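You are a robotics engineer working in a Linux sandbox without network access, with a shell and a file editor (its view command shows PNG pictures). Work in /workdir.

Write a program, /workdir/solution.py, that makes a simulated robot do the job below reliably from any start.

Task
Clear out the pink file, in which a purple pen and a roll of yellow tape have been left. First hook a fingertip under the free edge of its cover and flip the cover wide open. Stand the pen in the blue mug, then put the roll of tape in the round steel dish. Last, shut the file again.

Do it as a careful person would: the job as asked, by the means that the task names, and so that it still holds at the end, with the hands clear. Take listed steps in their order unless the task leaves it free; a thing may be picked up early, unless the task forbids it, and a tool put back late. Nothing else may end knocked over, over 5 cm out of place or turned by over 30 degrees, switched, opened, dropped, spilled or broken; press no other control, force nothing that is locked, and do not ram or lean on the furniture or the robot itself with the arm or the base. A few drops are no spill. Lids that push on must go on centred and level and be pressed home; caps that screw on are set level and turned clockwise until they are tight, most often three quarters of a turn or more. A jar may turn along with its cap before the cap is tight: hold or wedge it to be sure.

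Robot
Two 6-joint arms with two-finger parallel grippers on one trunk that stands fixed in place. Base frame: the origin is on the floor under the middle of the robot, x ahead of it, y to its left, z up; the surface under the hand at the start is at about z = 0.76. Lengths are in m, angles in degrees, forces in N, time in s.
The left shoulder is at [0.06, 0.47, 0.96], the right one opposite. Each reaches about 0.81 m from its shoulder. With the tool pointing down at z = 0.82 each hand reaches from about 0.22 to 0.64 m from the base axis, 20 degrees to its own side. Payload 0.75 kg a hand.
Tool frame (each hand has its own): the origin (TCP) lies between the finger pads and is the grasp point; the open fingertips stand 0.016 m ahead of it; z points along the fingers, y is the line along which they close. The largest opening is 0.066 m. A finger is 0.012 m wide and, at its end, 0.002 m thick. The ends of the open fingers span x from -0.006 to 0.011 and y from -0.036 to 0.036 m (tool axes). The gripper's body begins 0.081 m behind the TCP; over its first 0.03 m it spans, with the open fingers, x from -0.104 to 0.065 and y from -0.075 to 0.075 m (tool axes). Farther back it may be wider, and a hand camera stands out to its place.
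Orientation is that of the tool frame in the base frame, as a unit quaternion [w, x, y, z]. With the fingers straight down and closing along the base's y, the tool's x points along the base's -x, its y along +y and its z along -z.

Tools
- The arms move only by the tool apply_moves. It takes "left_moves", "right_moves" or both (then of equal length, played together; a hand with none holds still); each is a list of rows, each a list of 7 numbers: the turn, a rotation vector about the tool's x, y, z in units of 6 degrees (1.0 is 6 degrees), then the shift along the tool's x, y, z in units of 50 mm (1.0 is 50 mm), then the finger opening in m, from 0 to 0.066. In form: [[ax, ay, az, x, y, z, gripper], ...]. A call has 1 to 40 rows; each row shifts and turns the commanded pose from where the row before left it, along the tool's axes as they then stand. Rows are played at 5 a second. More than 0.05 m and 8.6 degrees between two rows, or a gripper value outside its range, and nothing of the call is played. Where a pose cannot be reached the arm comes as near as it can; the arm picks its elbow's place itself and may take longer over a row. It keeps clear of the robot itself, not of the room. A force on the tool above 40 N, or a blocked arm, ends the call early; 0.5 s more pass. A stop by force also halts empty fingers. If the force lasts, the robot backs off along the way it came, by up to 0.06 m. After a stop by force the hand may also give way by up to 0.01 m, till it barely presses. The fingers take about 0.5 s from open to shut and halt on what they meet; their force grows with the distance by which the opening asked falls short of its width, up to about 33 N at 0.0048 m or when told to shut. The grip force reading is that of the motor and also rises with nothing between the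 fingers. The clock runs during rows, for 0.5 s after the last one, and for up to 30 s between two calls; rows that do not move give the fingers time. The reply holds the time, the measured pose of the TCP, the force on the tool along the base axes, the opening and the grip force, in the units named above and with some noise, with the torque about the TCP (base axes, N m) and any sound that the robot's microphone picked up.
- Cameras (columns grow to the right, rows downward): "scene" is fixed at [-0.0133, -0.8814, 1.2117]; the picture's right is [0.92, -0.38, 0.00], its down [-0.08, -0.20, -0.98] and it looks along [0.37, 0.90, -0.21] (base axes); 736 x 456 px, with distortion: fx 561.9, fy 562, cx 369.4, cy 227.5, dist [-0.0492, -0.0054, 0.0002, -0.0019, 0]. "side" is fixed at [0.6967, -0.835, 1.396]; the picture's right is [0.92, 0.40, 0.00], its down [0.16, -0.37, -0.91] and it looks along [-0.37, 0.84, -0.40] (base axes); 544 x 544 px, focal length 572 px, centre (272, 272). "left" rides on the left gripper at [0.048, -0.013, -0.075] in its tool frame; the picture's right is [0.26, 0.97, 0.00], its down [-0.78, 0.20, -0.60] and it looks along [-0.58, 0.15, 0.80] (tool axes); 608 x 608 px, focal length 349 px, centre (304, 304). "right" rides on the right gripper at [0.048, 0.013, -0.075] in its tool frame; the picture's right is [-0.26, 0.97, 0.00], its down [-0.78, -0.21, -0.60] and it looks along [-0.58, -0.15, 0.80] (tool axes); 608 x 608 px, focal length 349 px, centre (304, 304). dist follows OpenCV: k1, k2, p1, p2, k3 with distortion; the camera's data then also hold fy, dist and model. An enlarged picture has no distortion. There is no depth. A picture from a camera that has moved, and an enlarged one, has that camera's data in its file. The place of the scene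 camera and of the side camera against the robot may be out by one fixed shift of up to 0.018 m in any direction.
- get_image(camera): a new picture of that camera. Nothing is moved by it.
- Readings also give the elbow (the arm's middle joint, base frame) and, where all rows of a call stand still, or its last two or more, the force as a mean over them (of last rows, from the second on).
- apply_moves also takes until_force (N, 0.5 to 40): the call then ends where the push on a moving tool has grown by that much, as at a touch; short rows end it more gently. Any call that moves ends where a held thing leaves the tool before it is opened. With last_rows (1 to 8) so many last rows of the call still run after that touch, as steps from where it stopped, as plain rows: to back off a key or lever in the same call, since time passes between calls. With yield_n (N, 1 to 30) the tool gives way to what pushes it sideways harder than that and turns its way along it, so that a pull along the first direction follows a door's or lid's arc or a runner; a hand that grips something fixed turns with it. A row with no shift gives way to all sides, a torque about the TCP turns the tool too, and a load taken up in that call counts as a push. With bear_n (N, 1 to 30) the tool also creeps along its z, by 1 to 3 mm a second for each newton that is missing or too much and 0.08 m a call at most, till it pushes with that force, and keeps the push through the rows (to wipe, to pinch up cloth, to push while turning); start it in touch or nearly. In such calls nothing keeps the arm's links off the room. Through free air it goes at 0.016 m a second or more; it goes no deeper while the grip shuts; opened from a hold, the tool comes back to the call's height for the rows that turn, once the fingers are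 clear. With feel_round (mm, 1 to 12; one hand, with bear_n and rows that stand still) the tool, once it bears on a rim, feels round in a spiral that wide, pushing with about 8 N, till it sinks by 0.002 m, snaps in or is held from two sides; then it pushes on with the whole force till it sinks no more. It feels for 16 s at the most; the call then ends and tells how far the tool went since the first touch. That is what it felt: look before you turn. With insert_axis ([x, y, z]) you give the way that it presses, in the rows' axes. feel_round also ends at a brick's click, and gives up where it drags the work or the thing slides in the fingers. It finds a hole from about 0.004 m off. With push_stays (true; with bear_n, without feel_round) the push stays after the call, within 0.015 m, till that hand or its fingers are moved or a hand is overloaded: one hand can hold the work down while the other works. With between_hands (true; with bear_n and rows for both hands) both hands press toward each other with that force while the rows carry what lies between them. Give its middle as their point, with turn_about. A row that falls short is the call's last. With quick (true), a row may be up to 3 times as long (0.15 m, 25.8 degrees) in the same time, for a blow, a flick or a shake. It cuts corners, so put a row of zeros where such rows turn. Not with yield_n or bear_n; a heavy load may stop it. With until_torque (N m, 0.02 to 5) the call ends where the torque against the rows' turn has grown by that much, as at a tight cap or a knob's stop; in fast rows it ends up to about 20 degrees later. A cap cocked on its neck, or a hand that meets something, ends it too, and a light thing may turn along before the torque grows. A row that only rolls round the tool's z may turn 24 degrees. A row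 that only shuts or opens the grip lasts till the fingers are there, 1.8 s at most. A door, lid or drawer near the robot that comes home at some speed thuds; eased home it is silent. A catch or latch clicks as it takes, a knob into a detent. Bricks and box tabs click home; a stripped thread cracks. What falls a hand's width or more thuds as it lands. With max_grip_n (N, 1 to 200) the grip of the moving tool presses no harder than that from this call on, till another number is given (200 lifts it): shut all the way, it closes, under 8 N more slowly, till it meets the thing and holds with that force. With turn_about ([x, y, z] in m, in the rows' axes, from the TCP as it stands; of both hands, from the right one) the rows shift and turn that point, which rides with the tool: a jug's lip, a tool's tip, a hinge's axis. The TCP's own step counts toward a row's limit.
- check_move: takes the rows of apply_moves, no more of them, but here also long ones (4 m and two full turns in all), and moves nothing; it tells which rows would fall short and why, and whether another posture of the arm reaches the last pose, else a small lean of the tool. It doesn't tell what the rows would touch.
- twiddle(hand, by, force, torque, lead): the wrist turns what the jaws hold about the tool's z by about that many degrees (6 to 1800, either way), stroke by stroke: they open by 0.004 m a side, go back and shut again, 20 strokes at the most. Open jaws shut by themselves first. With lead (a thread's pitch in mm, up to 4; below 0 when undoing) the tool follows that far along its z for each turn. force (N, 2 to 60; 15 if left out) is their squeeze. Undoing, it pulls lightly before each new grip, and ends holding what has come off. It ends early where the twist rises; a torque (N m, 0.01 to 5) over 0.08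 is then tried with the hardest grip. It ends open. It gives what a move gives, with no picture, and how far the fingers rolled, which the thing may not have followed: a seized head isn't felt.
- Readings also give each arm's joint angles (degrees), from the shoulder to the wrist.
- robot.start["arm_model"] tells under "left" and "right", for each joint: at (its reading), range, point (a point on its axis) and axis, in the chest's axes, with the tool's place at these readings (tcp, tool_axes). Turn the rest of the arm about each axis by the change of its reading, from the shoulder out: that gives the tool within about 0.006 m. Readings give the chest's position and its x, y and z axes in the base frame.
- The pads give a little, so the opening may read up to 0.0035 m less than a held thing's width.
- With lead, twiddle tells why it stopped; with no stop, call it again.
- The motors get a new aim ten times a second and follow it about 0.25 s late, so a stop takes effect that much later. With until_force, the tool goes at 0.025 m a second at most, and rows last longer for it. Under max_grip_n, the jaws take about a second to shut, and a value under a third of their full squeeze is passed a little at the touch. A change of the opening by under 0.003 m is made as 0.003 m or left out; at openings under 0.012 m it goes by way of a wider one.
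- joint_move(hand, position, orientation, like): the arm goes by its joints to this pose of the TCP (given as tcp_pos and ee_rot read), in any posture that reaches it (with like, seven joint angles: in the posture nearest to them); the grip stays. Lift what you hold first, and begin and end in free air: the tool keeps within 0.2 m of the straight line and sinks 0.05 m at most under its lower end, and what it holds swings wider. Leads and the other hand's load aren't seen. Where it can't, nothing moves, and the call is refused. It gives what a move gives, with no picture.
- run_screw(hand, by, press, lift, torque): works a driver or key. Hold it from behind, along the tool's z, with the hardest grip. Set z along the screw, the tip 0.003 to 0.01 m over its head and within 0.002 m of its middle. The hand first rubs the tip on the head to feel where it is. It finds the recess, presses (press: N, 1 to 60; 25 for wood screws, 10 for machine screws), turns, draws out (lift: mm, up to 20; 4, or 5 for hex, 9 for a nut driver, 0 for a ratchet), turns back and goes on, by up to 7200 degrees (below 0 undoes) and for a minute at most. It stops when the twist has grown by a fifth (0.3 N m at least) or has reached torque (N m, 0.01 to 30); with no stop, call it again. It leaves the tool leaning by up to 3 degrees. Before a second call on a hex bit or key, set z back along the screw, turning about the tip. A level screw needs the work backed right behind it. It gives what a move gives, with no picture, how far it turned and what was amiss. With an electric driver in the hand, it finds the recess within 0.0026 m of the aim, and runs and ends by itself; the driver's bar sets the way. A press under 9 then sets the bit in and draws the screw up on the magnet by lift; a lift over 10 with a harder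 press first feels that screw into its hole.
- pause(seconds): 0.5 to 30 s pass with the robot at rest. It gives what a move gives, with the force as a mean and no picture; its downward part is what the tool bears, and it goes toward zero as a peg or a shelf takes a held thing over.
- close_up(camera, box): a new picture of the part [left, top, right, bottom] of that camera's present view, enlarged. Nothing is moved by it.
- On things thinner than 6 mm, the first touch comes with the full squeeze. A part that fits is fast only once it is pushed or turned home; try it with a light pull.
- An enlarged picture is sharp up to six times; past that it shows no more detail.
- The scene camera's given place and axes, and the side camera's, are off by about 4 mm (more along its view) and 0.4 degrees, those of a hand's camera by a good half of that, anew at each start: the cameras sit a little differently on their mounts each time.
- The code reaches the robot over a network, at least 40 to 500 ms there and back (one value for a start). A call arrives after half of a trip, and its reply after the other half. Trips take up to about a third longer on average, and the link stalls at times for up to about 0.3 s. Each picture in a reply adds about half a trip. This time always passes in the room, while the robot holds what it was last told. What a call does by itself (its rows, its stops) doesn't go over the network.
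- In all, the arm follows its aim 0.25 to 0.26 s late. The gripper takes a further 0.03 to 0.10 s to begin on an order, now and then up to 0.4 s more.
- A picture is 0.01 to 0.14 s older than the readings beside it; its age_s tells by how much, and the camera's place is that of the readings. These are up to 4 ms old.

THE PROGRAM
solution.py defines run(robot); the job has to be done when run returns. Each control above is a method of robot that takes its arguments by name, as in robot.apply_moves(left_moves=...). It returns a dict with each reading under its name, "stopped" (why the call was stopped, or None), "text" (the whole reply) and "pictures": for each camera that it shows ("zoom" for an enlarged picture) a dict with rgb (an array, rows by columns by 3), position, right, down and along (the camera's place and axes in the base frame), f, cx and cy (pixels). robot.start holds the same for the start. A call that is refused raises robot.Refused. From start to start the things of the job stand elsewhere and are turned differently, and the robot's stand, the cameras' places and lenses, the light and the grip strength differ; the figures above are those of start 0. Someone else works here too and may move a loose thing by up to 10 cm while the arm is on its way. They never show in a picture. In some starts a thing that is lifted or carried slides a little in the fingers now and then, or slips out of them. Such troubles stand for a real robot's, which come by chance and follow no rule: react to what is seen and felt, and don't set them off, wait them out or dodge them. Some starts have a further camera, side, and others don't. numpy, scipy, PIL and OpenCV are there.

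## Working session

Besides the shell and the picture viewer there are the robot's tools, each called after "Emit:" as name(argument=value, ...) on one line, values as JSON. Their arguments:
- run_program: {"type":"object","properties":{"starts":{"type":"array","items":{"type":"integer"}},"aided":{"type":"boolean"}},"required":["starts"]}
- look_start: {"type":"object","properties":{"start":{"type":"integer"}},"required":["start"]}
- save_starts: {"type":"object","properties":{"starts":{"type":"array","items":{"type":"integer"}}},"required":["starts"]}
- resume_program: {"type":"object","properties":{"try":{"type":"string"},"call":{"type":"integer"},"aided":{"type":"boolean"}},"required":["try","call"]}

Start 0 reads:
clock: 0.0
left_tcp_pos: [0.2725, 0.2275, 1.1604]
left_ee_rot: [-0.003, 0.0, 1.0, 0.004]
left_force: [1.3, 0.9, 0.4]
left_ft_torque: [0.0, 0.06, 0.02]
left_width: 0.066
left_finger_force: 0.0
left_joint angles: [48.8, -3.6, 0.0, 74.7, -0.1, 109.5, 48.7]
left_elbow: [0.0869, 0.4391, 1.2629]
right_tcp_pos: [0.3004, -0.4706, 1.1576]
right_ee_rot: [-0.004, 0.001, 1.0, -0.001]
right_force: [-0.1, 0.1, 0.4]
right_ft_torque: [-0.04, 0.01, -0.04]
right_width: 0.066
right_finger_force: 0.1
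right_joint angles: [-0.1, -19.3, 0.0, 90.9, -0.1, 108.8, 0.0]
right_elbow: [0.0171, -0.4701, 1.2629]
chest position: [0.0001, -0.0001, 0.9599]
chest axes: [[1.0, 0.0, 0.0], [0.0, 1.0, 0.0], [0.0, 0.0, 1.0]]
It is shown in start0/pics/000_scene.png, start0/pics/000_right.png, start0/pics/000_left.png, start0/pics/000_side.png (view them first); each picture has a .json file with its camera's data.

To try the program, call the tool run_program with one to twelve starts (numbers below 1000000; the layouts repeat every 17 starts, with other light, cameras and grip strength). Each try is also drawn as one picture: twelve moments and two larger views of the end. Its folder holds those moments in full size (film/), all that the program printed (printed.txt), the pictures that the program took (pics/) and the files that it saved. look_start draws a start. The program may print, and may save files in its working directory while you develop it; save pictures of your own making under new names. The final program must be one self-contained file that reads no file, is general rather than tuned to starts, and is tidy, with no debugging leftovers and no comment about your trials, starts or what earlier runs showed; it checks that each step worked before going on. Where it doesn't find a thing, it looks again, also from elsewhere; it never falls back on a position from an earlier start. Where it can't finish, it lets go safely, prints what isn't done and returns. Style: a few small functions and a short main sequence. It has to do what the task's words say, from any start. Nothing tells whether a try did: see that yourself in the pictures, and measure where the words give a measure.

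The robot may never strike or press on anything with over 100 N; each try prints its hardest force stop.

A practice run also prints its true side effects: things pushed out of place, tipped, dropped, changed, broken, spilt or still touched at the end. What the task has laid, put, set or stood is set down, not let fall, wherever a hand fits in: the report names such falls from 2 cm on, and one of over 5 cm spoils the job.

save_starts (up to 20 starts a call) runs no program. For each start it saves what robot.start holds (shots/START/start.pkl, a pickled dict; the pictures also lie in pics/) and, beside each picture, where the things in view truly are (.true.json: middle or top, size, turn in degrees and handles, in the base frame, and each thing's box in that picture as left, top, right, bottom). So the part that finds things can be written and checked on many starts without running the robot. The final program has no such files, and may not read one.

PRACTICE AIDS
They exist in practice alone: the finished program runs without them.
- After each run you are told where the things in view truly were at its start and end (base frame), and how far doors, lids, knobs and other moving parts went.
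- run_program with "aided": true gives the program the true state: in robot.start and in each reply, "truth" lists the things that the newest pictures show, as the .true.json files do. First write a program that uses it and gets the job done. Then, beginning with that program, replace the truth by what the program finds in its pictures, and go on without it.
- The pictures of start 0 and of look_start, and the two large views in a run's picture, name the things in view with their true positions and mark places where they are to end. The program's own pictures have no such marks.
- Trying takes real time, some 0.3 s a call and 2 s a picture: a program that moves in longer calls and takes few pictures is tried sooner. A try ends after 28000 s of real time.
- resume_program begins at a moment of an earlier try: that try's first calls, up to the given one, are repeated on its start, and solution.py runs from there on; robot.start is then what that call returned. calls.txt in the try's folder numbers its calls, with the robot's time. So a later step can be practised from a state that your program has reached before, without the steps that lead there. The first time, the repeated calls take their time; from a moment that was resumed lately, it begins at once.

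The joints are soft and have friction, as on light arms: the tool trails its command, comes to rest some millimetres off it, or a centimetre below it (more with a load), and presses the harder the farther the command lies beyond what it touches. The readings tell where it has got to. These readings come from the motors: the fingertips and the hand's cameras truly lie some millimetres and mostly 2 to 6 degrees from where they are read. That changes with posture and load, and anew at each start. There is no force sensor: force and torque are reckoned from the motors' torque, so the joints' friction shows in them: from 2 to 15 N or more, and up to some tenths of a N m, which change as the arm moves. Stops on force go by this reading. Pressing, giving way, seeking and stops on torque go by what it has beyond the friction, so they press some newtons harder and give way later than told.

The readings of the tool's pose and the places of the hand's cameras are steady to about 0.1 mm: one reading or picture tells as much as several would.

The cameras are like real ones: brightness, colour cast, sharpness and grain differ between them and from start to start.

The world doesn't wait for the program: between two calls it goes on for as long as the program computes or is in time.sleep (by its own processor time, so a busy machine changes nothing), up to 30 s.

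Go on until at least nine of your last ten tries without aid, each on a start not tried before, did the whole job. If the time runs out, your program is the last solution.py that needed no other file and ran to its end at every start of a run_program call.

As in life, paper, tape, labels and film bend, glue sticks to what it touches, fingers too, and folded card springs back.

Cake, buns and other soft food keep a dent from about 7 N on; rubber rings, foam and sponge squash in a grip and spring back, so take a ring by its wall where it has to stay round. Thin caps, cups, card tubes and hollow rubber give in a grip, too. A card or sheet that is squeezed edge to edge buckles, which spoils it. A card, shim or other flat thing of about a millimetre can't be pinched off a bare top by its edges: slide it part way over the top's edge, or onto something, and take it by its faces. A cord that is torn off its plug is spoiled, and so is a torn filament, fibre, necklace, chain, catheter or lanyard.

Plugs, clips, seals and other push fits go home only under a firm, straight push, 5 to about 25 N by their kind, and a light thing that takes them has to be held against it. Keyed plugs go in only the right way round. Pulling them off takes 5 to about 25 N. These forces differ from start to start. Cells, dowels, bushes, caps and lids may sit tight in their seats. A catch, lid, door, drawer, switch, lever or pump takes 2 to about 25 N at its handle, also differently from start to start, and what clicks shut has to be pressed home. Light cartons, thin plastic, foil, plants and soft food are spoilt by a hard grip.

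```bash
cd /workdir; ls -laR . | head -60; for f in start0/pics/*.json; do echo $f; cat $f; echo; done; nproc; python3 -c "import numpy, scipy, cv2, PIL; print(numpy.__version__, scipy.__version__, cv2.__version__, PIL.__version__)"
```

```text
.:
total 16
drwxr-xr-x  4 agent agent 4096 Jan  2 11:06 .
drwxr-xr-x 22 root  root  4096 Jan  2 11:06 ..
drwxr-xr-x  2 agent agent 4096 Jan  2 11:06 pics
drwxr-xr-x  3 agent agent 4096 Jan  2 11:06 start0

./pics:
total 8
drwxr-xr-x 2 agent agent 4096 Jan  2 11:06 .
drwxr-xr-x 4 agent agent 4096 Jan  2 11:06 ..

./start0:
total 12
drwxr-xr-x 3 agent agent 4096 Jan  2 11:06 .
drwxr-xr-x 4 agent agent 4096 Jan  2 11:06 ..
drwxr-xr-x 2 agent agent 4096 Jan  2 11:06 pics

./start0/pics:
total 1880
drwxr-xr-x 2 agent agent   4096 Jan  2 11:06 .
drwxr-xr-x 3 agent agent   4096 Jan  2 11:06 ..
-rw-r--r-- 1 agent agent    197 Jan  1  1970 000_left.json
-rw-r--r-- 1 agent agent 505542 Jan  1  1970 000_left.png
-rw-r--r-- 1 agent agent    201 Jan  1  1970 000_right.json
-rw-r--r-- 1 agent agent 423518 Jan  1  1970 000_right.png
-rw-r--r-- 1 agent agent    278 Jan  1  1970 000_scene.json
-rw-r--r-- 1 agent agent 491870 Jan  1  1970 000_scene.png
-rw-r--r-- 1 agent agent    194 Jan  1  1970 000_side.json
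-rw-r--r-- 1 agent agent 470758 Jan  1  1970 000_side.png
start0/pics/000_left.json
{"position": [0.2254, 0.2147, 1.2347], "right": [-0.2547, 0.967, 0.0106], "down": [0.7787, 0.1985, 0.5952], "along": [0.5735, 0.1598, -0.8035], "f": 348.8, "cx": 304.0, "cy": 304.0, "age_s": 0.021}
start0/pics/000_right.json
{"position": [0.2534, -0.4587, 1.2299], "right": [0.2589, 0.9659, -0.0021], "down": [0.7782, -0.2073, 0.5928], "along": [0.5721, -0.1552, -0.8054], "f": 348.8, "cx": 304.0, "cy": 304.0, "age_s": 0.049}
start0/pics/000_scene.json
{"position": [-0.0133, -0.8814, 1.2117], "right": [0.9246, -0.381, 0.0], "down": [-0.0818, -0.1986, -0.9767], "along": [0.3721, 0.903, -0.2148], "f": 561.9, "cx": 369.4, "cy": 227.5, "fy": 562.0, "dist": [-0.0492, -0.0054, 0.0002, -0.0019, 0], "model": "radial", "age_s": 0.123}
start0/pics/000_side.json
{"position": [0.6967, -0.835, 1.396], "right": [0.9158, 0.4016, 0.0], "down": [0.1625, -0.3706, -0.9145], "along": [-0.3672, 0.8375, -0.4047], "f": 572.0, "cx": 272.0, "cy": 272.0, "age_s": 0.1}
2
2.3.5 1.16.1 4.12.0 12.3.0
```

View /workdir/start0/pics/000_scene.png

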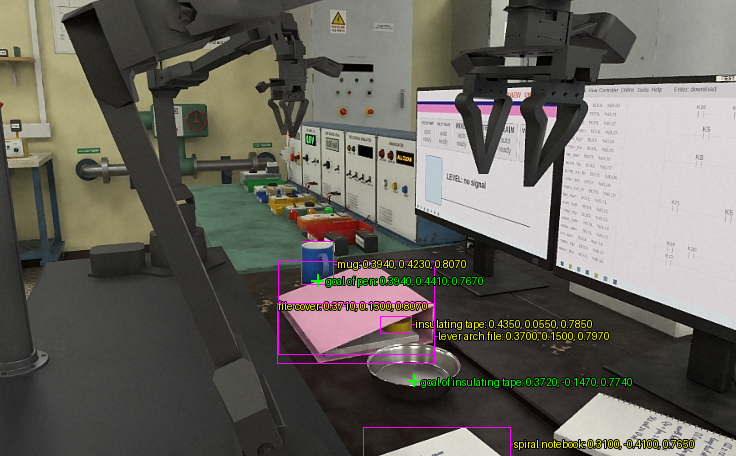

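View /workdir/start0/pics/000_right.png

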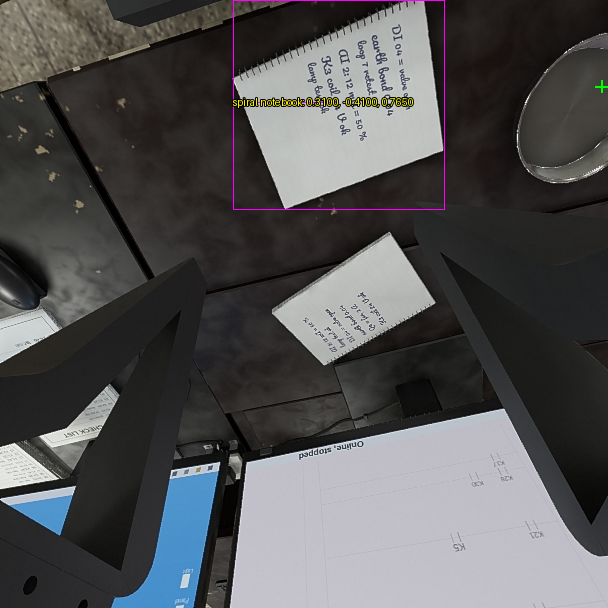

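View /workdir/start0/pics/000_left.png

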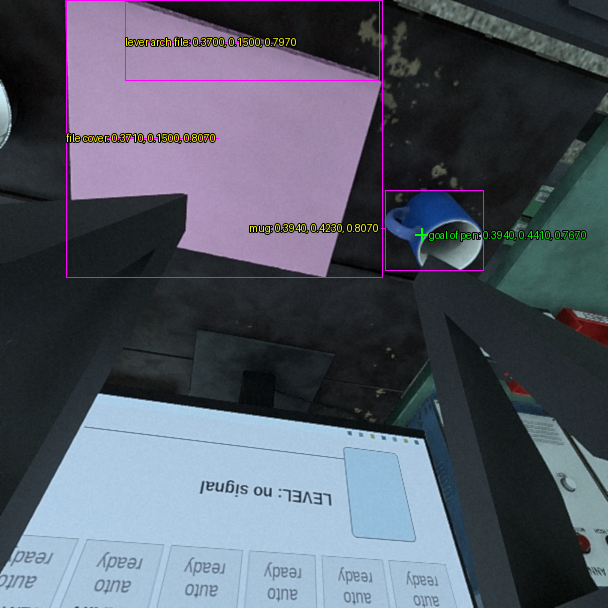

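View /workdir/start0/pics/000_side.png

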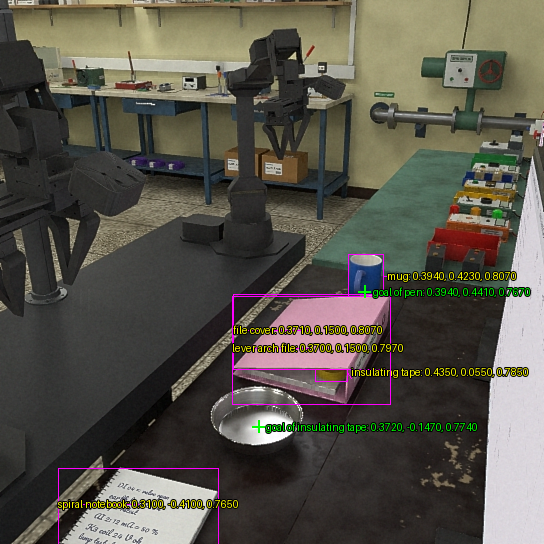

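Emit:
save_starts(starts=[0,1,2,3,4,5,6,7,8,9,10,11,12,13,14,15,16])

```text
shots/0: start.pkl, pics/000_scene.true.json, pics/000_right.true.json, pics/000_left.true.json, pics/000_side.true.json
shots/1: start.pkl, pics/000_scene.true.json, pics/000_right.true.json, pics/000_left.true.json, pics/000_side.true.json
shots/2: start.pkl, pics/000_scene.true.json, pics/000_right.true.json, pics/000_left.true.json, pics/000_side.true.json
shots/3: start.pkl, pics/000_scene.true.json, pics/000_right.true.json, pics/000_left.true.json, pics/000_side.true.json
shots/4: start.pkl, pics/000_scene.true.json, pics/000_right.true.json, pics/000_left.true.json, pics/000_side.true.json
shots/5: start.pkl, pics/000_scene.true.json, pics/000_right.true.json, pics/000_left.true.json, pics/000_side.true.json
shots/6: start.pkl, pics/000_scene.true.json, pics/000_right.true.json, pics/000_left.true.json, pics/000_side.true.json
shots/7: start.pkl, pics/000_scene.true.json, pics/000_right.true.json, pics/000_left.true.json, pics/000_side.true.json
shots/8: start.pkl, pics/000_scene.true.json, pics/000_right.true.json, pics/000_left.true.json, pics/000_side.true.json
shots/9: start.pkl, pics/000_scene.true.json, pics/000_right.true.json, pics/000_left.true.json, pics/000_side.true.json
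shots/10: start.pkl, pics/000_scene.true.json, pics/000_right.true.json, pics/000_left.true.json, pics/000_side.true.json
shots/11: start.pkl, pics/000_scene.true.json, pics/000_right.true.json, pics/000_left.true.json, pics/000_side.true.json
shots/12: start.pkl, pics/000_scene.true.json, pics/000_right.true.json, pics/000_left.true.json, pics/000_side.true.json
shots/13: start.pkl, pics/000_scene.true.json, pics/000_right.true.json, pics/000_left.true.json, pics/000_side.true.json
shots/14: start.pkl, pics/000_scene.true.json, pics/000_right.true.json, pics/000_left.true.json, pics/000_side.true.json
shots/15: start.pkl, pics/000_scene.true.json, pics/000_right.true.json, pics/000_left.true.json, pics/000_side.true.json
shots/16: start.pkl, pics/000_scene.true.json, pics/000_right.true.json, pics/000_left.true.json, pics/000_side.true.json
```

```bash
cd /workdir; ls shots/0 shots/0/pics; for f in shots/0/pics/*.true.json; do echo $f; cat $f; echo; done; python3 -c "
import pickle
s=pickle.load(open('shots/0/start.pkl','rb'))
for k,v in s.items():
    if k=='pictures':
        for c,p in v.items(): print(c,{a:(b if a!='rgb' else b.shape) for a,b in p.items()})
    else: print(k,repr(v))
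"
```

```text
shots/0:
pics
start.pkl

shots/0/pics:
000_left.json
000_left.png
000_left.true.json
000_right.json
000_right.png
000_right.true.json
000_scene.json
000_scene.png
000_scene.true.json
000_side.json
000_side.png
000_side.true.json
shots/0/pics/000_left.true.json
{"time_s": 0.0, "things": [{"name": "file cover", "centre": [0.371, 0.15, 0.807], "handles": [[0.257, 0.15, 0.778]], "moves": "turns", "axis": [0.0, 1.0, 0.0], "pivot": [0.484, 0.15, 0.836], "now": -14.5, "shut_open": [-15.0, 170.0], "box": [66, 0, 382, 277]}, {"name": "mug blue", "top": [0.394, 0.441, 0.767], "size": [0.051, 0.051], "yaw": -90.0}, {"name": "insulating tape", "centre": [0.435, 0.055, 0.785], "size": [0.062, 0.062, 0.019], "yaw": -90.0, "tilt": 0, "foot_top_z": [0.776, 0.795]}, {"name": "parts dish", "top": [0.372, -0.147, 0.774], "size": [0.094, 0.094], "yaw": -147.0}, {"name": "spiral notebook", "centre": [0.31, -0.41, 0.765], "size": [0.16, 0.215, 0.011], "yaw": 6.0, "tilt": 0, "foot_top_z": [0.76, 0.771]}, {"name": "lever arch file", "centre": [0.37, 0.15, 0.797], "size": [0.23, 0.32, 0.075], "yaw": -180.0, "tilt": 0, "foot_top_z": [0.76, 0.835], "box": [125, 0, 379, 80]}, {"name": "mug", "centre": [0.394, 0.423, 0.807], "size": [0.116, 0.078, 0.095], "yaw": -90.0, "tilt": 0, "foot_top_z": [0.76, 0.855], "handles": [[0.394, 0.369, 0.815]], "box": [385, 190, 483, 270]}]}
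shots/0/pics/000_right.true.json
{"time_s": 0.0, "things": [{"name": "file cover", "centre": [0.371, 0.15, 0.807], "handles": [[0.257, 0.15, 0.778]], "moves": "turns", "axis": [0.0, 1.0, 0.0], "pivot": [0.484, 0.15, 0.836], "now": -14.5, "shut_open": [-15.0, 170.0]}, {"name": "mug blue", "top": [0.394, 0.441, 0.767], "size": [0.051, 0.051], "yaw": -90.0}, {"name": "insulating tape", "centre": [0.435, 0.055, 0.785], "size": [0.062, 0.062, 0.019], "yaw": -90.0, "tilt": 0, "foot_top_z": [0.776, 0.795]}, {"name": "parts dish", "top": [0.372, -0.147, 0.774], "size": [0.094, 0.094], "yaw": -147.0}, {"name": "spiral notebook", "centre": [0.31, -0.41, 0.765], "size": [0.16, 0.215, 0.011], "yaw": 6.0, "tilt": 0, "foot_top_z": [0.76, 0.771], "box": [233, 0, 444, 209]}, {"name": "lever arch file", "centre": [0.37, 0.15, 0.797], "size": [0.23, 0.32, 0.075], "yaw": -180.0, "tilt": 0, "foot_top_z": [0.76, 0.835]}, {"name": "mug", "centre": [0.394, 0.423, 0.807], "size": [0.116, 0.078, 0.095], "yaw": -90.0, "tilt": 0, "foot_top_z": [0.76, 0.855], "handles": [[0.394, 0.369, 0.815]]}]}
shots/0/pics/000_scene.true.json
{"time_s": 0.0, "things": [{"name": "file cover", "centre": [0.371, 0.15, 0.807], "handles": [[0.257, 0.15, 0.778]], "moves": "turns", "axis": [0.0, 1.0, 0.0], "pivot": [0.484, 0.15, 0.836], "now": -14.5, "shut_open": [-15.0, 170.0], "box": [278, 261, 434, 354]}, {"name": "mug blue", "top": [0.394, 0.441, 0.767], "size": [0.051, 0.051], "yaw": -90.0}, {"name": "insulating tape", "centre": [0.435, 0.055, 0.785], "size": [0.062, 0.062, 0.019], "yaw": -90.0, "tilt": 0, "foot_top_z": [0.776, 0.795], "box": [380, 316, 411, 333]}, {"name": "parts dish", "top": [0.372, -0.147, 0.774], "size": [0.094, 0.094], "yaw": -147.0}, {"name": "spiral notebook", "centre": [0.31, -0.41, 0.765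], "size": [0.16, 0.215, 0.011], "yaw": 6.0, "tilt": 0, "foot_top_z": [0.76, 0.771], "box": [363, 427, 510, 465]}, {"name": "lever arch file", "centre": [0.37, 0.15, 0.797], "size": [0.23, 0.32, 0.075], "yaw": -180.0, "tilt": 0, "foot_top_z": [0.76, 0.835], "box": [277, 303, 434, 363]}, {"name": "mug", "centre": [0.394, 0.423, 0.807], "size": [0.116, 0.078, 0.095], "yaw": -90.0, "tilt": 0, "foot_top_z": [0.76, 0.855], "handles": [[0.394, 0.369, 0.815]], "box": [301, 241, 333, 284]}]}
shots/0/pics/000_side.true.json
{"time_s": 0.0, "things": [{"name": "file cover", "centre": [0.371, 0.15, 0.807], "handles": [[0.257, 0.15, 0.778]], "moves": "turns", "axis": [0.0, 1.0, 0.0], "pivot": [0.484, 0.15, 0.836], "now": -14.5, "shut_open": [-15.0, 170.0], "box": [233, 294, 390, 369]}, {"name": "mug blue", "top": [0.394, 0.441, 0.767], "size": [0.051, 0.051], "yaw": -90.0}, {"name": "insulating tape", "centre": [0.435, 0.055, 0.785], "size": [0.062, 0.062, 0.019], "yaw": -90.0, "tilt": 0, "foot_top_z": [0.776, 0.795], "box": [315, 369, 347, 381]}, {"name": "parts dish", "top": [0.372, -0.147, 0.774], "size": [0.094, 0.094], "yaw": -147.0}, {"name": "spiral notebook", "centre": [0.31, -0.41, 0.765], "size": [0.16, 0.215, 0.011], "yaw": 6.0, "tilt": 0, "foot_top_z": [0.76, 0.771], "box": [58, 468, 218, 544]}, {"name": "lever arch file", "centre": [0.37, 0.15, 0.797], "size": [0.23, 0.32, 0.075], "yaw": -180.0, "tilt": 0, "foot_top_z": [0.76, 0.835], "box": [232, 296, 390, 404]}, {"name": "mug", "centre": [0.394, 0.423, 0.807], "size": [0.116, 0.078, 0.095], "yaw": -90.0, "tilt": 0, "foot_top_z": [0.76, 0.855], "handles": [[0.394, 0.369, 0.815]], "box": [348, 254, 383, 296]}]}
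stopped None
text 'clock: 0.0\nleft_tcp_pos: [0.2725, 0.2275, 1.1604]\nleft_ee_rot: [-0.003, 0.0, 1.0, 0.004]\nleft_force: [1.3, 0.9, 0.4]\nleft_ft_torque: [0.0, 0.06, 0.02]\nleft_width: 0.066\nleft_finger_force: 0.0\nleft_joint angles: [48.8, -3.6, 0.0, 74.7, -0.1, 109.5, 48.7]\nleft_elbow: [0.0869, 0.4391, 1.2629]\nright_tcp_pos: [0.3004, -0.4706, 1.1576]\nright_ee_rot: [-0.004, 0.001, 1.0, -0.001]\nright_force: [-0.1, 0.1, 0.4]\nright_ft_torque: [-0.04, 0.01, -0.04]\nright_width: 0.066\nright_finger_force: 0.1\nright_joint angles: [-0.1, -19.3, 0.0, 90.9, -0.1, 108.8, 0.0]\nright_elbow: [0.0171, -0.4701, 1.2629]\nchest position: [0.0001, -0.0001, 0.9599]\nchest axes: [[1.0, 0.0, 0.0], [0.0, 1.0, 0.0], [0.0, 0.0, 1.0]]'
clock 0.0
left_tcp_pos [0.2725, 0.2275, 1.1604]
left_ee_rot [-0.003, 0.0, 1.0, 0.004]
left_force [1.3, 0.9, 0.4]
left_ft_torque [0.0, 0.06, 0.02]
left_width 0.066
left_finger_force 0.0
left_joint angles [48.8, -3.6, 0.0, 74.7, -0.1, 109.5, 48.7]
left_elbow [0.0869, 0.4391, 1.2629]
right_tcp_pos [0.3004, -0.4706, 1.1576]
right_ee_rot [-0.004, 0.001, 1.0, -0.001]
right_force [-0.1, 0.1, 0.4]
right_ft_torque [-0.04, 0.01, -0.04]
right_width 0.066
right_finger_force 0.1
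right_joint angles [-0.1, -19.3, 0.0, 90.9, -0.1, 108.8, 0.0]
right_elbow [0.0171, -0.4701, 1.2629]
chest position [0.0001, -0.0001, 0.9599]
chest axes [[1.0, 0.0, 0.0], [0.0, 1.0, 0.0], [0.0, 0.0, 1.0]]
scene {'position': array([-0.0133, -0.8814,  1.2117]), 'right': array([ 0.9246, -0.381 ,  0.    ]), 'down': array([-0.0818, -0.1986, -0.9767]), 'along': array([ 0.3721,  0.903 , -0.2148]), 'f': 561.9, 'cx': 369.4, 'cy': 227.5, 'fy': 562.0, 'dist': array([-0.0492, -0.0054,  0.0002, -0.0019,  0.    ]), 'model': 'radial', 'age_s': 0.123, 'rgb': (456, 736, 3)}
right {'position': array([ 0.2534, -0.4587,  1.2299]), 'right': array([ 0.2589,  0.9659, -0.0021]), 'down': array([ 0.7782, -0.2073,  0.5928]), 'along': array([ 0.5721, -0.1552, -0.8054]), 'f': 348.8, 'cx': 304.0, 'cy': 304.0, 'age_s': 0.049, 'rgb': (608, 608, 3)}
left {'position': array([0.2254, 0.2147, 1.2347]), 'right': array([-0.2547,  0.967 ,  0.0106]), 'down': array([0.7787, 0.1985, 0.5952]), 'along': array([ 0.5735,  0.1598, -0.8035]), 'f': 348.8, 'cx': 304.0, 'cy': 304.0, 'age_s': 0.021, 'rgb': (608, 608, 3)}
side {'position': array([ 0.6967, -0.835 ,  1.396 ]), 'right': array([0.9158, 0.4016, 0.    ]), 'down': array([ 0.1625, -0.3706, -0.9145]), 'along': array([-0.3672,  0.8375, -0.4047]), 'f': 572.0, 'cx': 272.0, 'cy': 272.0, 'age_s': 0.1, 'rgb': (544, 544, 3)}
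arm_model {'left': {'at': [48.83, -3.58, 0.0, 74.67, -0.06, 109.53, 48.73], 'range': [[-175.0, 175.0], [-104.0, 70.0], [0.0, 0.0], [2.0, 178.0], [-175.0, 175.0], [-105.0, 126.0], [-175.0, 175.0]], 'point': [[0.06, 0.47, -0.048], [0.06, 0.47, 0.0], [0.06, 0.47, 0.0], [0.0868, 0.4393, 0.3031], [0.2113, 0.2969, 0.3679], [0.2736, 0.2257, 0.4004], [0.2729, 0.2266, 0.2956]], 'axis': [[0.0, 0.0, -1.0], [0.7528, 0.6583, 0.0], [0.0, 0.0, 0.0], [0.7528, 0.6583, 0.0], [-0.6227, 0.7122, -0.3241], [0.7526, 0.6585, 0.001], [0.0064, -0.0088, 0.9999]], 'slides': [False, False, False, False, False, False, False], 'tcp': [0.2724, 0.2275, 0.2006], 'tool_axes': [[-1.0, 0.0005, 0.0056], [0.0006, 1.0, 0.0088], [-0.0056, 0.0088, -0.9999]]}, 'right': {'at': [-0.08, -19.29, 0.0, 90.92, -0.1, 108.8, -0.03], 'range': [[-175.0, 175.0], [-104.0, 70.0], [0.0, 0.0], [2.0, 178.0], [-175.0, 175.0], [-105.0, 126.0], [-175.0, 175.0]], 'point': [[0.06, -0.47, -0.0481], [0.06, -0.47, 0.0], [0.06, -0.47, 0.0], [0.0171, -0.4699, 0.3028], [0.2069, -0.4702, 0.3659], [0.3018, -0.4703, 0.3974], [0.301, -0.4705, 0.2926]], 'axis': [[0.0, 0.0, 1.0], [0.0013, 1.0, 0.0], [0.0, 0.0, 0.0], [0.0013, 1.0, 0.0], [0.949, -0.0013, 0.3152], [0.0019, 1.0, -0.0016], [-0.0075, -0.0016, -1.0]], 'slides': [False, False, False, False, False, False, False], 'tcp': [0.3004, -0.4706, 0.1976], 'tool_axes': [[-1.0, 0.0022, 0.0067], [0.0022, 1.0, -0.0016], [-0.0067, -0.0016, -1.0]]}}
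```

```bash
cd /workdir; cat > summ.py <<'E'
import json,glob,pickle,sys
for s in range(17):
    th={}
    for f in glob.glob(f'shots/{s}/pics/*.true.json'):
        for t in json.load(open(f))['things']:
            t.pop('box',None); th[t['name']]=t
    st=pickle.load(open(f'shots/{s}/start.pkl','rb'))
    print('== ',s,st['left_tcp_pos'],st['right_tcp_pos'],st['chest position'],list(st['pictures']), st['pictures']['scene']['position'], st['pictures']['scene']['rgb'].shape, st['pictures']['left']['rgb'].shape, st['pictures']['left']['f'], st['arm_model']['left']['point'][1])
    for k,t in th.items():
        print('   ',k,{a:b for a,b in t.items() if a!='name'})
E
python3 summ.py
```

```text
==  0 [0.2725, 0.2275, 1.1604] [0.3004, -0.4706, 1.1576] [0.0001, -0.0001, 0.9599] ['scene', 'right', 'left', 'side'] [-0.0133 -0.8814  1.2117] (456, 736, 3) (608, 608, 3) 348.8 [0.06, 0.47, 0.0]
    file cover {'centre': [0.371, 0.15, 0.807], 'handles': [[0.257, 0.15, 0.778]], 'moves': 'turns', 'axis': [0.0, 1.0, 0.0], 'pivot': [0.484, 0.15, 0.836], 'now': -14.5, 'shut_open': [-15.0, 170.0]}
    mug blue {'top': [0.394, 0.441, 0.767], 'size': [0.051, 0.051], 'yaw': -90.0}
    insulating tape {'centre': [0.435, 0.055, 0.785], 'size': [0.062, 0.062, 0.019], 'yaw': -90.0, 'tilt': 0, 'foot_top_z': [0.776, 0.795]}
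    parts dish {'top': [0.372, -0.147, 0.774], 'size': [0.094, 0.094], 'yaw': -147.0}
    spiral notebook {'centre': [0.31, -0.41, 0.765], 'size': [0.16, 0.215, 0.011], 'yaw': 6.0, 'tilt': 0, 'foot_top_z': [0.76, 0.771]}
    lever arch file {'centre': [0.37, 0.15, 0.797], 'size': [0.23, 0.32, 0.075], 'yaw': -180.0, 'tilt': 0, 'foot_top_z': [0.76, 0.835]}
    mug {'centre': [0.394, 0.423, 0.807], 'size': [0.116, 0.078, 0.095], 'yaw': -90.0, 'tilt': 0, 'foot_top_z': [0.76, 0.855], 'handles': [[0.394, 0.369, 0.815]]}
==  1 [0.305, 0.3413, 1.1609] [0.3002, -0.4706, 1.1574] [-0.0004, -0.0001, 0.9599] ['scene', 'right', 'left', 'side'] [ 0.1198 -0.922   1.2571] (456, 736, 3) (608, 608, 3) 348.8 [0.06, 0.47, 0.0]
    file cover {'centre': [0.371, 0.15, 0.807], 'handles': [[0.257, 0.15, 0.778]], 'moves': 'turns', 'axis': [0.0, 1.0, 0.0], 'pivot': [0.484, 0.15, 0.836], 'now': -14.5, 'shut_open': [-15.0, 170.0]}
    mug blue {'top': [0.313, 0.448, 0.767], 'size': [0.051, 0.051], 'yaw': 101.0}
    insulating tape {'centre': [0.435, 0.055, 0.785], 'size': [0.062, 0.062, 0.019], 'yaw': -90.0, 'tilt': 0, 'foot_top_z': [0.776, 0.795]}
    parts dish {'top': [0.263, -0.145, 0.774], 'size': [0.094, 0.094], 'yaw': 22.0}
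    mug {'centre': [0.31, 0.466, 0.807], 'size': [0.116, 0.078, 0.095], 'yaw': 101.0, 'tilt': 0, 'foot_top_z': [0.76, 0.855], 'handles': [[0.3, 0.518, 0.815]]}
    spiral notebook {'centre': [0.31, -0.41, 0.765], 'size': [0.16, 0.215, 0.011], 'yaw': 6.0, 'tilt': 0, 'foot_top_z': [0.76, 0.771]}
    lever arch file {'centre': [0.37, 0.15, 0.797], 'size': [0.23, 0.32, 0.075], 'yaw': -180.0, 'tilt': 0, 'foot_top_z': [0.76, 0.835]}
==  2 [0.3005, 0.4697, 1.1784] [0.2772, -0.2214, 1.1811] [-0.0002, -0.0, 0.9601] ['scene', 'right', 'left', 'side'] [ 0.3678 -1.2973  1.2991] (456, 736, 3) (608, 608, 3) 348.8 [0.06, 0.47, 0.0]
    file cover {'centre': [0.371, -0.15, 0.807], 'handles': [[0.257, -0.15, 0.778]], 'moves': 'turns', 'axis': [0.0, 1.0, 0.0], 'pivot': [0.484, -0.15, 0.836], 'now': -14.5, 'shut_open': [-15.0, 170.0]}
    mug blue {'top': [0.314, 0.154, 0.767], 'size': [0.051, 0.051], 'yaw': -30.0}
    insulating tape {'centre': [0.435, -0.245, 0.785], 'size': [0.062, 0.062, 0.019], 'yaw': -90.0, 'tilt': 0, 'foot_top_z': [0.776, 0.795]}
    parts dish {'top': [0.375, -0.419, 0.774], 'size': [0.094, 0.094], 'yaw': -6.0}
    lever arch file {'centre': [0.37, -0.15, 0.797], 'size': [0.23, 0.32, 0.075], 'yaw': 180.0, 'tilt': 0, 'foot_top_z': [0.76, 0.835]}
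==  3 [0.3001, 0.4702, 1.1581] [0.2741, -0.2254, 1.1615] [-0.0, -0.0, 0.96] ['scene', 'right', 'left', 'side'] [ 0.2547 -1.3281  1.2562] (456, 736, 3) (608, 608, 3) 348.8 [0.06, 0.47, 0.0]
    file cover {'centre': [0.371, -0.15, 0.807], 'handles': [[0.257, -0.15, 0.778]], 'moves': 'turns', 'axis': [0.0, 1.0, 0.0], 'pivot': [0.484, -0.15, 0.836], 'now': -14.5, 'shut_open': [-15.0, 170.0]}
    mug blue {'top': [0.422, 0.175, 0.767], 'size': [0.051, 0.051], 'yaw': -48.0}
    insulating tape {'centre': [0.435, -0.245, 0.785], 'size': [0.062, 0.062, 0.019], 'yaw': -90.0, 'tilt': 0, 'foot_top_z': [0.776, 0.795]}
    parts dish {'top': [0.416, -0.427, 0.774], 'size': [0.094, 0.094], 'yaw': 24.0}
    lever arch file {'centre': [0.37, -0.15, 0.797], 'size': [0.23, 0.32, 0.075], 'yaw': -180.0, 'tilt': 0, 'foot_top_z': [0.76, 0.835]}
    standby battery {'centre': [0.53, 0.39, 0.788], 'size': [0.097, 0.043, 0.056], 'yaw': -87.0, 'tilt': 0, 'foot_top_z': [0.76, 0.816]}
==  4 [0.2977, 0.2949, 1.1611] [0.3002, -0.4698, 1.1571] [-0.0001, -0.0, 0.96] ['scene', 'right', 'left', 'side'] [-0.0286 -0.8746  1.2151] (456, 736, 3) (608, 608, 3) 348.8 [0.06, 0.47, 0.0]
    file cover {'centre': [0.371, 0.15, 0.807], 'handles': [[0.257, 0.15, 0.778]], 'moves': 'turns', 'axis': [0.0, 1.0, 0.0], 'pivot': [0.484, 0.15, 0.836], 'now': -14.5, 'shut_open': [-15.0, 170.0]}
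    mug blue {'top': [0.425, 0.447, 0.767], 'size': [0.051, 0.051], 'yaw': 20.0}
    insulating tape {'centre': [0.435, 0.055, 0.785], 'size': [0.062, 0.062, 0.019], 'yaw': -90.0, 'tilt': 0, 'foot_top_z': [0.776, 0.795]}
    parts dish {'top': [0.409, -0.117, 0.774], 'size': [0.094, 0.094], 'yaw': 179.0}
    spiral notebook {'centre': [0.31, -0.41, 0.765], 'size': [0.16, 0.215, 0.011], 'yaw': 6.0, 'tilt': 0, 'foot_top_z': [0.76, 0.771]}
    mug {'centre': [0.442, 0.453, 0.807], 'size': [0.116, 0.078, 0.095], 'yaw': 20.0, 'tilt': 0, 'foot_top_z': [0.76, 0.855], 'handles': [[0.492, 0.471, 0.815]]}
    lever arch file {'centre': [0.37, 0.15, 0.797], 'size': [0.23, 0.32, 0.075], 'yaw': -180.0, 'tilt': 0, 'foot_top_z': [0.76, 0.835]}
==  5 [0.2999, 0.4695, 1.1577] [0.288, -0.303, 1.1609] [0.0002, 0.0, 0.96] ['scene', 'right', 'left', 'side'] [ 0.3788 -1.346   1.3998] (456, 736, 3) (608, 608, 3) 348.8 [0.06, 0.47, 0.0]
    file cover {'centre': [0.371, -0.15, 0.807], 'handles': [[0.257, -0.15, 0.778]], 'moves': 'turns', 'axis': [0.0, 1.0, 0.0], 'pivot': [0.484, -0.15, 0.836], 'now': -14.5, 'shut_open': [-15.0, 170.0]}
    mug blue {'top': [0.344, 0.097, 0.767], 'size': [0.051, 0.051], 'yaw': 162.0}
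    insulating tape {'centre': [0.435, -0.245, 0.785], 'size': [0.062, 0.062, 0.019], 'yaw': -90.0, 'tilt': 0, 'foot_top_z': [0.776, 0.795]}
    parts dish {'top': [0.432, -0.48, 0.774], 'size': [0.094, 0.094], 'yaw': -78.0}
    lever arch file {'centre': [0.37, -0.15, 0.797], 'size': [0.23, 0.32, 0.075], 'yaw': -180.0, 'tilt': 0, 'foot_top_z': [0.76, 0.835]}
    standby battery {'centre': [0.53, 0.39, 0.788], 'size': [0.097, 0.043, 0.056], 'yaw': -87.0, 'tilt': 0, 'foot_top_z': [0.76, 0.816]}
    steel parts dish {'centre': [0.432, -0.48, 0.781], 'size': [0.15, 0.146, 0.042], 'yaw': -78.0, 'tilt': 0, 'foot_top_z': [0.76, 0.802]}
==  6 [0.2844, 0.2124, 1.1611] [0.3005, -0.4705, 1.1576] [-0.0001, 0.0, 0.96] ['scene', 'right', 'left', 'side'] [ 0.6313 -0.8969  1.2957] (456, 736, 3) (608, 608, 3) 348.8 [0.06, 0.47, 0.0]
    file cover {'centre': [0.371, 0.15, 0.807], 'handles': [[0.257, 0.15, 0.778]], 'moves': 'turns', 'axis': [0.0, 1.0, 0.0], 'pivot': [0.484, 0.15, 0.836], 'now': -14.5, 'shut_open': [-15.0, 170.0]}
    mug blue {'top': [0.438, 0.469, 0.767], 'size': [0.051, 0.051], 'yaw': -83.0}
    insulating tape {'centre': [0.435, 0.055, 0.785], 'size': [0.062, 0.062, 0.019], 'yaw': -90.0, 'tilt': 0, 'foot_top_z': [0.776, 0.795]}
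    parts dish {'top': [0.412, -0.125, 0.774], 'size': [0.094, 0.094], 'yaw': 0.0}
    spiral notebook {'centre': [0.31, -0.41, 0.765], 'size': [0.16, 0.215, 0.011], 'yaw': 6.0, 'tilt': 0, 'foot_top_z': [0.76, 0.771]}
    lever arch file {'centre': [0.37, 0.15, 0.797], 'size': [0.23, 0.32, 0.075], 'yaw': -180.0, 'tilt': 0, 'foot_top_z': [0.76, 0.835]}
==  7 [0.301, 0.2912, 1.1613] [0.2999, -0.4701, 1.1582] [-0.0, 0.0, 0.9599] ['scene', 'right', 'left', 'side'] [ 0.4513 -0.9486  1.2062] (456, 736, 3) (608, 608, 3) 348.8 [0.06, 0.47, 0.0]
    file cover {'centre': [0.371, 0.2, 0.807], 'handles': [[0.257, 0.2, 0.778]], 'moves': 'turns', 'axis': [0.0, 1.0, 0.0], 'pivot': [0.484, 0.2, 0.836], 'now': -14.5, 'shut_open': [-15.0, 170.0]}
    mug blue {'top': [0.345, 0.544, 0.767], 'size': [0.051, 0.051], 'yaw': -159.0}
    insulating tape {'centre': [0.435, 0.105, 0.785], 'size': [0.062, 0.062, 0.019], 'yaw': -90.0, 'tilt': 0, 'foot_top_z': [0.776, 0.795]}
    parts dish {'top': [0.355, -0.119, 0.774], 'size': [0.094, 0.094], 'yaw': -1.0}
    spiral notebook {'centre': [0.31, -0.36, 0.765], 'size': [0.16, 0.215, 0.011], 'yaw': 6.0, 'tilt': 0, 'foot_top_z': [0.76, 0.771]}
    lever arch file {'centre': [0.37, 0.2, 0.797], 'size': [0.23, 0.32, 0.075], 'yaw': -180.0, 'tilt': 0, 'foot_top_z': [0.76, 0.835]}
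    mug {'centre': [0.328, 0.538, 0.807], 'size': [0.116, 0.078, 0.095], 'yaw': -159.0, 'tilt': 0, 'foot_top_z': [0.76, 0.855], 'handles': [[0.278, 0.519, 0.815]]}
==  8 [0.3021, 0.2906, 1.1616] [0.3004, -0.4705, 1.158] [-0.0002, 0.0001, 0.9601] ['scene', 'right', 'left', 'side'] [ 0.025  -0.8949  1.2147] (456, 736, 3) (608, 608, 3) 348.8 [0.06, 0.47, 0.0]
    file cover {'centre': [0.371, 0.15, 0.807], 'handles': [[0.257, 0.15, 0.778]], 'moves': 'turns', 'axis': [0.0, 1.0, 0.0], 'pivot': [0.484, 0.15, 0.836], 'now': -14.5, 'shut_open': [-15.0, 170.0]}
    mug blue {'top': [0.38, 0.495, 0.767], 'size': [0.051, 0.051], 'yaw': -31.0}
    insulating tape {'centre': [0.435, 0.055, 0.785], 'size': [0.062, 0.062, 0.019], 'yaw': -90.0, 'tilt': 0, 'foot_top_z': [0.776, 0.795]}
    parts dish {'top': [0.338, -0.183, 0.774], 'size': [0.094, 0.094], 'yaw': 78.0}
    spiral notebook {'centre': [0.31, -0.41, 0.765], 'size': [0.16, 0.215, 0.011], 'yaw': 6.0, 'tilt': 0, 'foot_top_z': [0.76, 0.771]}
    lever arch file {'centre': [0.37, 0.15, 0.797], 'size': [0.23, 0.32, 0.075], 'yaw': -180.0, 'tilt': 0, 'foot_top_z': [0.76, 0.835]}
    mug {'centre': [0.395, 0.486, 0.807], 'size': [0.116, 0.078, 0.095], 'yaw': -31.0, 'tilt': 0, 'foot_top_z': [0.76, 0.855], 'handles': [[0.441, 0.458, 0.815]]}
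==  9 [0.2783, 0.2189, 1.1609] [0.2823, -0.0746, 1.16] [0.0001, -0.0, 0.9601] ['scene', 'right', 'left', 'side'] [ 0.6011 -0.743   1.1552] (456, 736, 3) (608, 608, 3) 348.8 [0.06, 0.47, 0.0]
    file cover {'centre': [0.371, 0.1, 0.807], 'handles': [[0.257, 0.1, 0.778]], 'moves': 'turns', 'axis': [0.0, 1.0, 0.0], 'pivot': [0.484, 0.1, 0.836], 'now': -14.5, 'shut_open': [-15.0, 170.0]}
    mug blue {'top': [0.462, 0.375, 0.767], 'size': [0.051, 0.051], 'yaw': -89.0}
    insulating tape {'centre': [0.435, 0.005, 0.785], 'size': [0.062, 0.062, 0.019], 'yaw': -90.0, 'tilt': 0, 'foot_top_z': [0.776, 0.795]}
    parts dish {'top': [0.336, -0.188, 0.774], 'size': [0.094, 0.094], 'yaw': -33.0}
    steel parts dish {'centre': [0.336, -0.188, 0.781], 'size': [0.15, 0.146, 0.042], 'yaw': -33.0, 'tilt': 0, 'foot_top_z': [0.76, 0.802]}
    lever arch file {'centre': [0.37, 0.1, 0.797], 'size': [0.23, 0.32, 0.075], 'yaw': -180.0, 'tilt': 0, 'foot_top_z': [0.76, 0.835]}
    mug {'centre': [0.462, 0.357, 0.807], 'size': [0.116, 0.078, 0.095], 'yaw': -89.0, 'tilt': 0, 'foot_top_z': [0.76, 0.855], 'handles': [[0.463, 0.304, 0.815]]}
==  10 [0.3037, 0.2888, 1.1907] [0.3003, -0.4706, 1.1576] [0.0, -0.0, 0.96] ['scene', 'right', 'left', 'side'] [ 0.719  -1.1845  1.4981] (456, 736, 3) (608, 608, 3) 348.8 [0.06, 0.47, 0.0]
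    file cover {'centre': [0.371, 0.15, 0.807], 'handles': [[0.257, 0.15, 0.778]], 'moves': 'turns', 'axis': [0.0, 1.0, 0.0], 'pivot': [0.484, 0.15, 0.836], 'now': -14.5, 'shut_open': [-15.0, 170.0]}
    mug blue {'top': [0.418, 0.441, 0.767], 'size': [0.051, 0.051], 'yaw': -2.0}
    insulating tape {'centre': [0.435, 0.055, 0.785], 'size': [0.062, 0.062, 0.019], 'yaw': -90.0, 'tilt': 0, 'foot_top_z': [0.776, 0.795]}
    parts dish {'top': [0.338, -0.176, 0.774], 'size': [0.094, 0.094], 'yaw': -56.0}
    spiral notebook {'centre': [0.31, -0.41, 0.765], 'size': [0.16, 0.215, 0.011], 'yaw': 6.0, 'tilt': 0, 'foot_top_z': [0.76, 0.771]}
    mug {'centre': [0.436, 0.44, 0.807], 'size': [0.116, 0.078, 0.095], 'yaw': -2.0, 'tilt': 0, 'foot_top_z': [0.76, 0.855], 'handles': [[0.489, 0.438, 0.815]]}
==  11 [0.3002, 0.4693, 1.1585] [0.3081, -0.2841, 1.1609] [0.0, 0.0, 0.9601] ['scene', 'right', 'left', 'side'] [ 0.6159 -0.9474  1.2054] (456, 736, 3) (608, 608, 3) 348.8 [0.06, 0.47, 0.0]
    file cover {'centre': [0.371, -0.15, 0.807], 'handles': [[0.257, -0.15, 0.778]], 'moves': 'turns', 'axis': [0.0, 1.0, 0.0], 'pivot': [0.484, -0.15, 0.836], 'now': -14.5, 'shut_open': [-15.0, 170.0]}
    insulating tape {'centre': [0.435, -0.245, 0.785], 'size': [0.062, 0.062, 0.019], 'yaw': -90.0, 'tilt': 0, 'foot_top_z': [0.776, 0.795]}
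    parts dish {'top': [0.308, -0.435, 0.774], 'size': [0.094, 0.094], 'yaw': 59.0}
    steel parts dish {'centre': [0.308, -0.435, 0.781], 'size': [0.15, 0.146, 0.042], 'yaw': 59.0, 'tilt': 0, 'foot_top_z': [0.76, 0.802]}
    lever arch file {'centre': [0.37, -0.15, 0.797], 'size': [0.23, 0.32, 0.075], 'yaw': 180.0, 'tilt': 0, 'foot_top_z': [0.76, 0.835]}
    standby battery {'centre': [0.53, 0.39, 0.788], 'size': [0.097, 0.043, 0.056], 'yaw': -87.0, 'tilt': 0, 'foot_top_z': [0.76, 0.816]}
==  12 [0.3169, 0.3372, 1.1614] [0.3001, -0.4704, 1.1578] [0.0002, 0.0, 0.9599] ['scene', 'right', 'left', 'side'] [ 0.4408 -1.2692  1.4206] (456, 736, 3) (608, 608, 3) 348.8 [0.06, 0.47, 0.0]
    file cover {'centre': [0.371, 0.15, 0.807], 'handles': [[0.257, 0.15, 0.778]], 'moves': 'turns', 'axis': [0.0, 1.0, 0.0], 'pivot': [0.484, 0.15, 0.836], 'now': -14.5, 'shut_open': [-15.0, 170.0]}
    mug blue {'top': [0.319, 0.403, 0.767], 'size': [0.051, 0.051], 'yaw': -30.0}
    insulating tape {'centre': [0.435, 0.055, 0.785], 'size': [0.062, 0.062, 0.019], 'yaw': -90.0, 'tilt': 0, 'foot_top_z': [0.776, 0.795]}
    parts dish {'top': [0.296, -0.139, 0.774], 'size': [0.094, 0.094], 'yaw': 4.0}
    mug {'centre': [0.334, 0.394, 0.807], 'size': [0.116, 0.078, 0.095], 'yaw': -30.0, 'tilt': 0, 'foot_top_z': [0.76, 0.855], 'handles': [[0.381, 0.367, 0.815]]}
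    spiral notebook {'centre': [0.31, -0.41, 0.765], 'size': [0.16, 0.215, 0.011], 'yaw': 6.0, 'tilt': 0, 'foot_top_z': [0.76, 0.771]}
    lever arch file {'centre': [0.37, 0.15, 0.797], 'size': [0.23, 0.32, 0.075], 'yaw': -180.0, 'tilt': 0, 'foot_top_z': [0.76, 0.835]}
==  13 [0.2761, 0.2217, 1.1606] [0.3, -0.4697, 1.1573] [0.0001, -0.0001, 0.9598] ['scene', 'right', 'left', 'side'] [ 0.498  -0.9291  1.2944] (456, 736, 3) (608, 608, 3) 348.8 [0.06, 0.47, 0.0]
    file cover {'centre': [0.371, 0.15, 0.807], 'handles': [[0.257, 0.15, 0.778]], 'moves': 'turns', 'axis': [0.0, 1.0, 0.0], 'pivot': [0.484, 0.15, 0.836], 'now': -14.5, 'shut_open': [-15.0, 170.0]}
    mug blue {'top': [0.362, 0.424, 0.767], 'size': [0.051, 0.051], 'yaw': -92.0}
    insulating tape {'centre': [0.435, 0.055, 0.785], 'size': [0.062, 0.062, 0.019], 'yaw': -90.0, 'tilt': 0, 'foot_top_z': [0.776, 0.795]}
    parts dish {'top': [0.389, -0.171, 0.774], 'size': [0.094, 0.094], 'yaw': -117.0}
    spiral notebook {'centre': [0.31, -0.41, 0.765], 'size': [0.16, 0.215, 0.011], 'yaw': 6.0, 'tilt': 0, 'foot_top_z': [0.76, 0.771]}
    lever arch file {'centre': [0.37, 0.15, 0.797], 'size': [0.23, 0.32, 0.075], 'yaw': -180.0, 'tilt': 0, 'foot_top_z': [0.76, 0.835]}
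    mug {'centre': [0.361, 0.406, 0.807], 'size': [0.116, 0.078, 0.095], 'yaw': -92.0, 'tilt': 0, 'foot_top_z': [0.76, 0.855], 'handles': [[0.36, 0.353, 0.815]]}
==  14 [0.2982, 0.2944, 1.1611] [0.3001, -0.4701, 1.1577] [0.0001, 0.0002, 0.9601] ['scene', 'right', 'left', 'side'] [ 0.6239 -1.2571  1.3512] (456, 736, 3) (608, 608, 3) 348.8 [0.06, 0.47, 0.0]
    file cover {'centre': [0.371, 0.15, 0.807], 'handles': [[0.257, 0.15, 0.778]], 'moves': 'turns', 'axis': [0.0, 1.0, 0.0], 'pivot': [0.484, 0.15, 0.836], 'now': -14.5, 'shut_open': [-15.0, 170.0]}
    mug blue {'top': [0.453, 0.505, 0.767], 'size': [0.051, 0.051], 'yaw': -169.0}
    insulating tape {'centre': [0.435, 0.055, 0.785], 'size': [0.062, 0.062, 0.019], 'yaw': -90.0, 'tilt': 0, 'foot_top_z': [0.776, 0.795]}
    parts dish {'top': [0.305, -0.172, 0.774], 'size': [0.094, 0.094], 'yaw': 124.0}
    spiral notebook {'centre': [0.31, -0.41, 0.765], 'size': [0.16, 0.215, 0.011], 'yaw': 6.0, 'tilt': 0, 'foot_top_z': [0.76, 0.771]}
    lever arch file {'centre': [0.37, 0.15, 0.797], 'size': [0.23, 0.32, 0.075], 'yaw': -180.0, 'tilt': 0, 'foot_top_z': [0.76, 0.835]}
    mug {'centre': [0.435, 0.502, 0.807], 'size': [0.116, 0.078, 0.095], 'yaw': -169.0, 'tilt': 0, 'foot_top_z': [0.76, 0.855], 'handles': [[0.383, 0.491, 0.815]]}
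==  15 [0.2935, 0.299, 1.1617] [0.3002, -0.4701, 1.158] [-0.0001, 0.0, 0.9601] ['scene', 'right', 'left', 'side'] [ 0.5196 -1.2116  1.5524] (456, 736, 3) (608, 608, 3) 348.8 [0.06, 0.47, 0.0]
    file cover {'centre': [0.371, 0.15, 0.807], 'handles': [[0.257, 0.15, 0.778]], 'moves': 'turns', 'axis': [0.0, 1.0, 0.0], 'pivot': [0.484, 0.15, 0.836], 'now': -14.5, 'shut_open': [-15.0, 170.0]}
    mug blue {'top': [0.311, 0.387, 0.767], 'size': [0.051, 0.051], 'yaw': 120.0}
    insulating tape {'centre': [0.435, 0.055, 0.785], 'size': [0.062, 0.062, 0.019], 'yaw': -90.0, 'tilt': 0, 'foot_top_z': [0.776, 0.795]}
    parts dish {'top': [0.421, -0.177, 0.774], 'size': [0.094, 0.094], 'yaw': -56.0}
    mug {'centre': [0.302, 0.403, 0.807], 'size': [0.116, 0.078, 0.095], 'yaw': 120.0, 'tilt': 0, 'foot_top_z': [0.76, 0.855], 'handles': [[0.276, 0.449, 0.815]]}
    spiral notebook {'centre': [0.31, -0.41, 0.765], 'size': [0.16, 0.215, 0.011], 'yaw': 6.0, 'tilt': 0, 'foot_top_z': [0.76, 0.771]}
    lever arch file {'centre': [0.37, 0.15, 0.797], 'size': [0.23, 0.32, 0.075], 'yaw': -180.0, 'tilt': 0, 'foot_top_z': [0.76, 0.835]}
==  16 [0.2985, 0.192, 1.1609] [0.3, -0.4704, 1.1574] [-0.0, 0.0, 0.9598] ['scene', 'right', 'left', 'side'] [ 0.014  -0.878   1.2853] (456, 736, 3) (608, 608, 3) 348.8 [0.06, 0.47, 0.0]
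    file cover {'centre': [0.371, 0.1, 0.807], 'handles': [[0.257, 0.1, 0.778]], 'moves': 'turns', 'axis': [0.0, 1.0, 0.0], 'pivot': [0.484, 0.1, 0.836], 'now': -14.5, 'shut_open': [-15.0, 170.0]}
    mug blue {'top': [0.368, 0.348, 0.767], 'size': [0.051, 0.051], 'yaw': 0.0}
    insulating tape {'centre': [0.435, 0.005, 0.785], 'size': [0.062, 0.062, 0.019], 'yaw': -90.0, 'tilt': 0, 'foot_top_z': [0.776, 0.795]}
    parts dish {'top': [0.294, -0.188, 0.774], 'size': [0.094, 0.094], 'yaw': -163.0}
    spiral notebook {'centre': [0.31, -0.46, 0.765], 'size': [0.16, 0.215, 0.011], 'yaw': 6.0, 'tilt': 0, 'foot_top_z': [0.76, 0.771]}
    mug {'centre': [0.386, 0.348, 0.807], 'size': [0.116, 0.078, 0.095], 'yaw': 0.0, 'tilt': 0, 'foot_top_z': [0.76, 0.855], 'handles': [[0.44, 0.348, 0.815]]}
    lever arch file {'centre': [0.37, 0.1, 0.797], 'size': [0.23, 0.32, 0.075], 'yaw': -180.0, 'tilt': 0, 'foot_top_z': [0.76, 0.835]}
```

```bash
cd /workdir; mkdir -p v; python3 -c "
from PIL import Image
import os
for cam in ['scene','left','right','side']:
  for part,ss in enumerate([range(0,9),range(9,17)]):
    W,H=(640,400) if cam=='scene' else (480,480)
    im=Image.new('RGB',(W*3,H*3))
    for i,s in enumerate(ss):
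        f=f'shots/{s}/pics/000_{cam}.png'
        if os.path.exists(f): im.paste(Image.open(f).resize((W,H)),((i%3)*W,(i//3)*H))
    im.save(f'v/{cam}{part}.jpg',quality=90)
"
```

```text
(no output)
```

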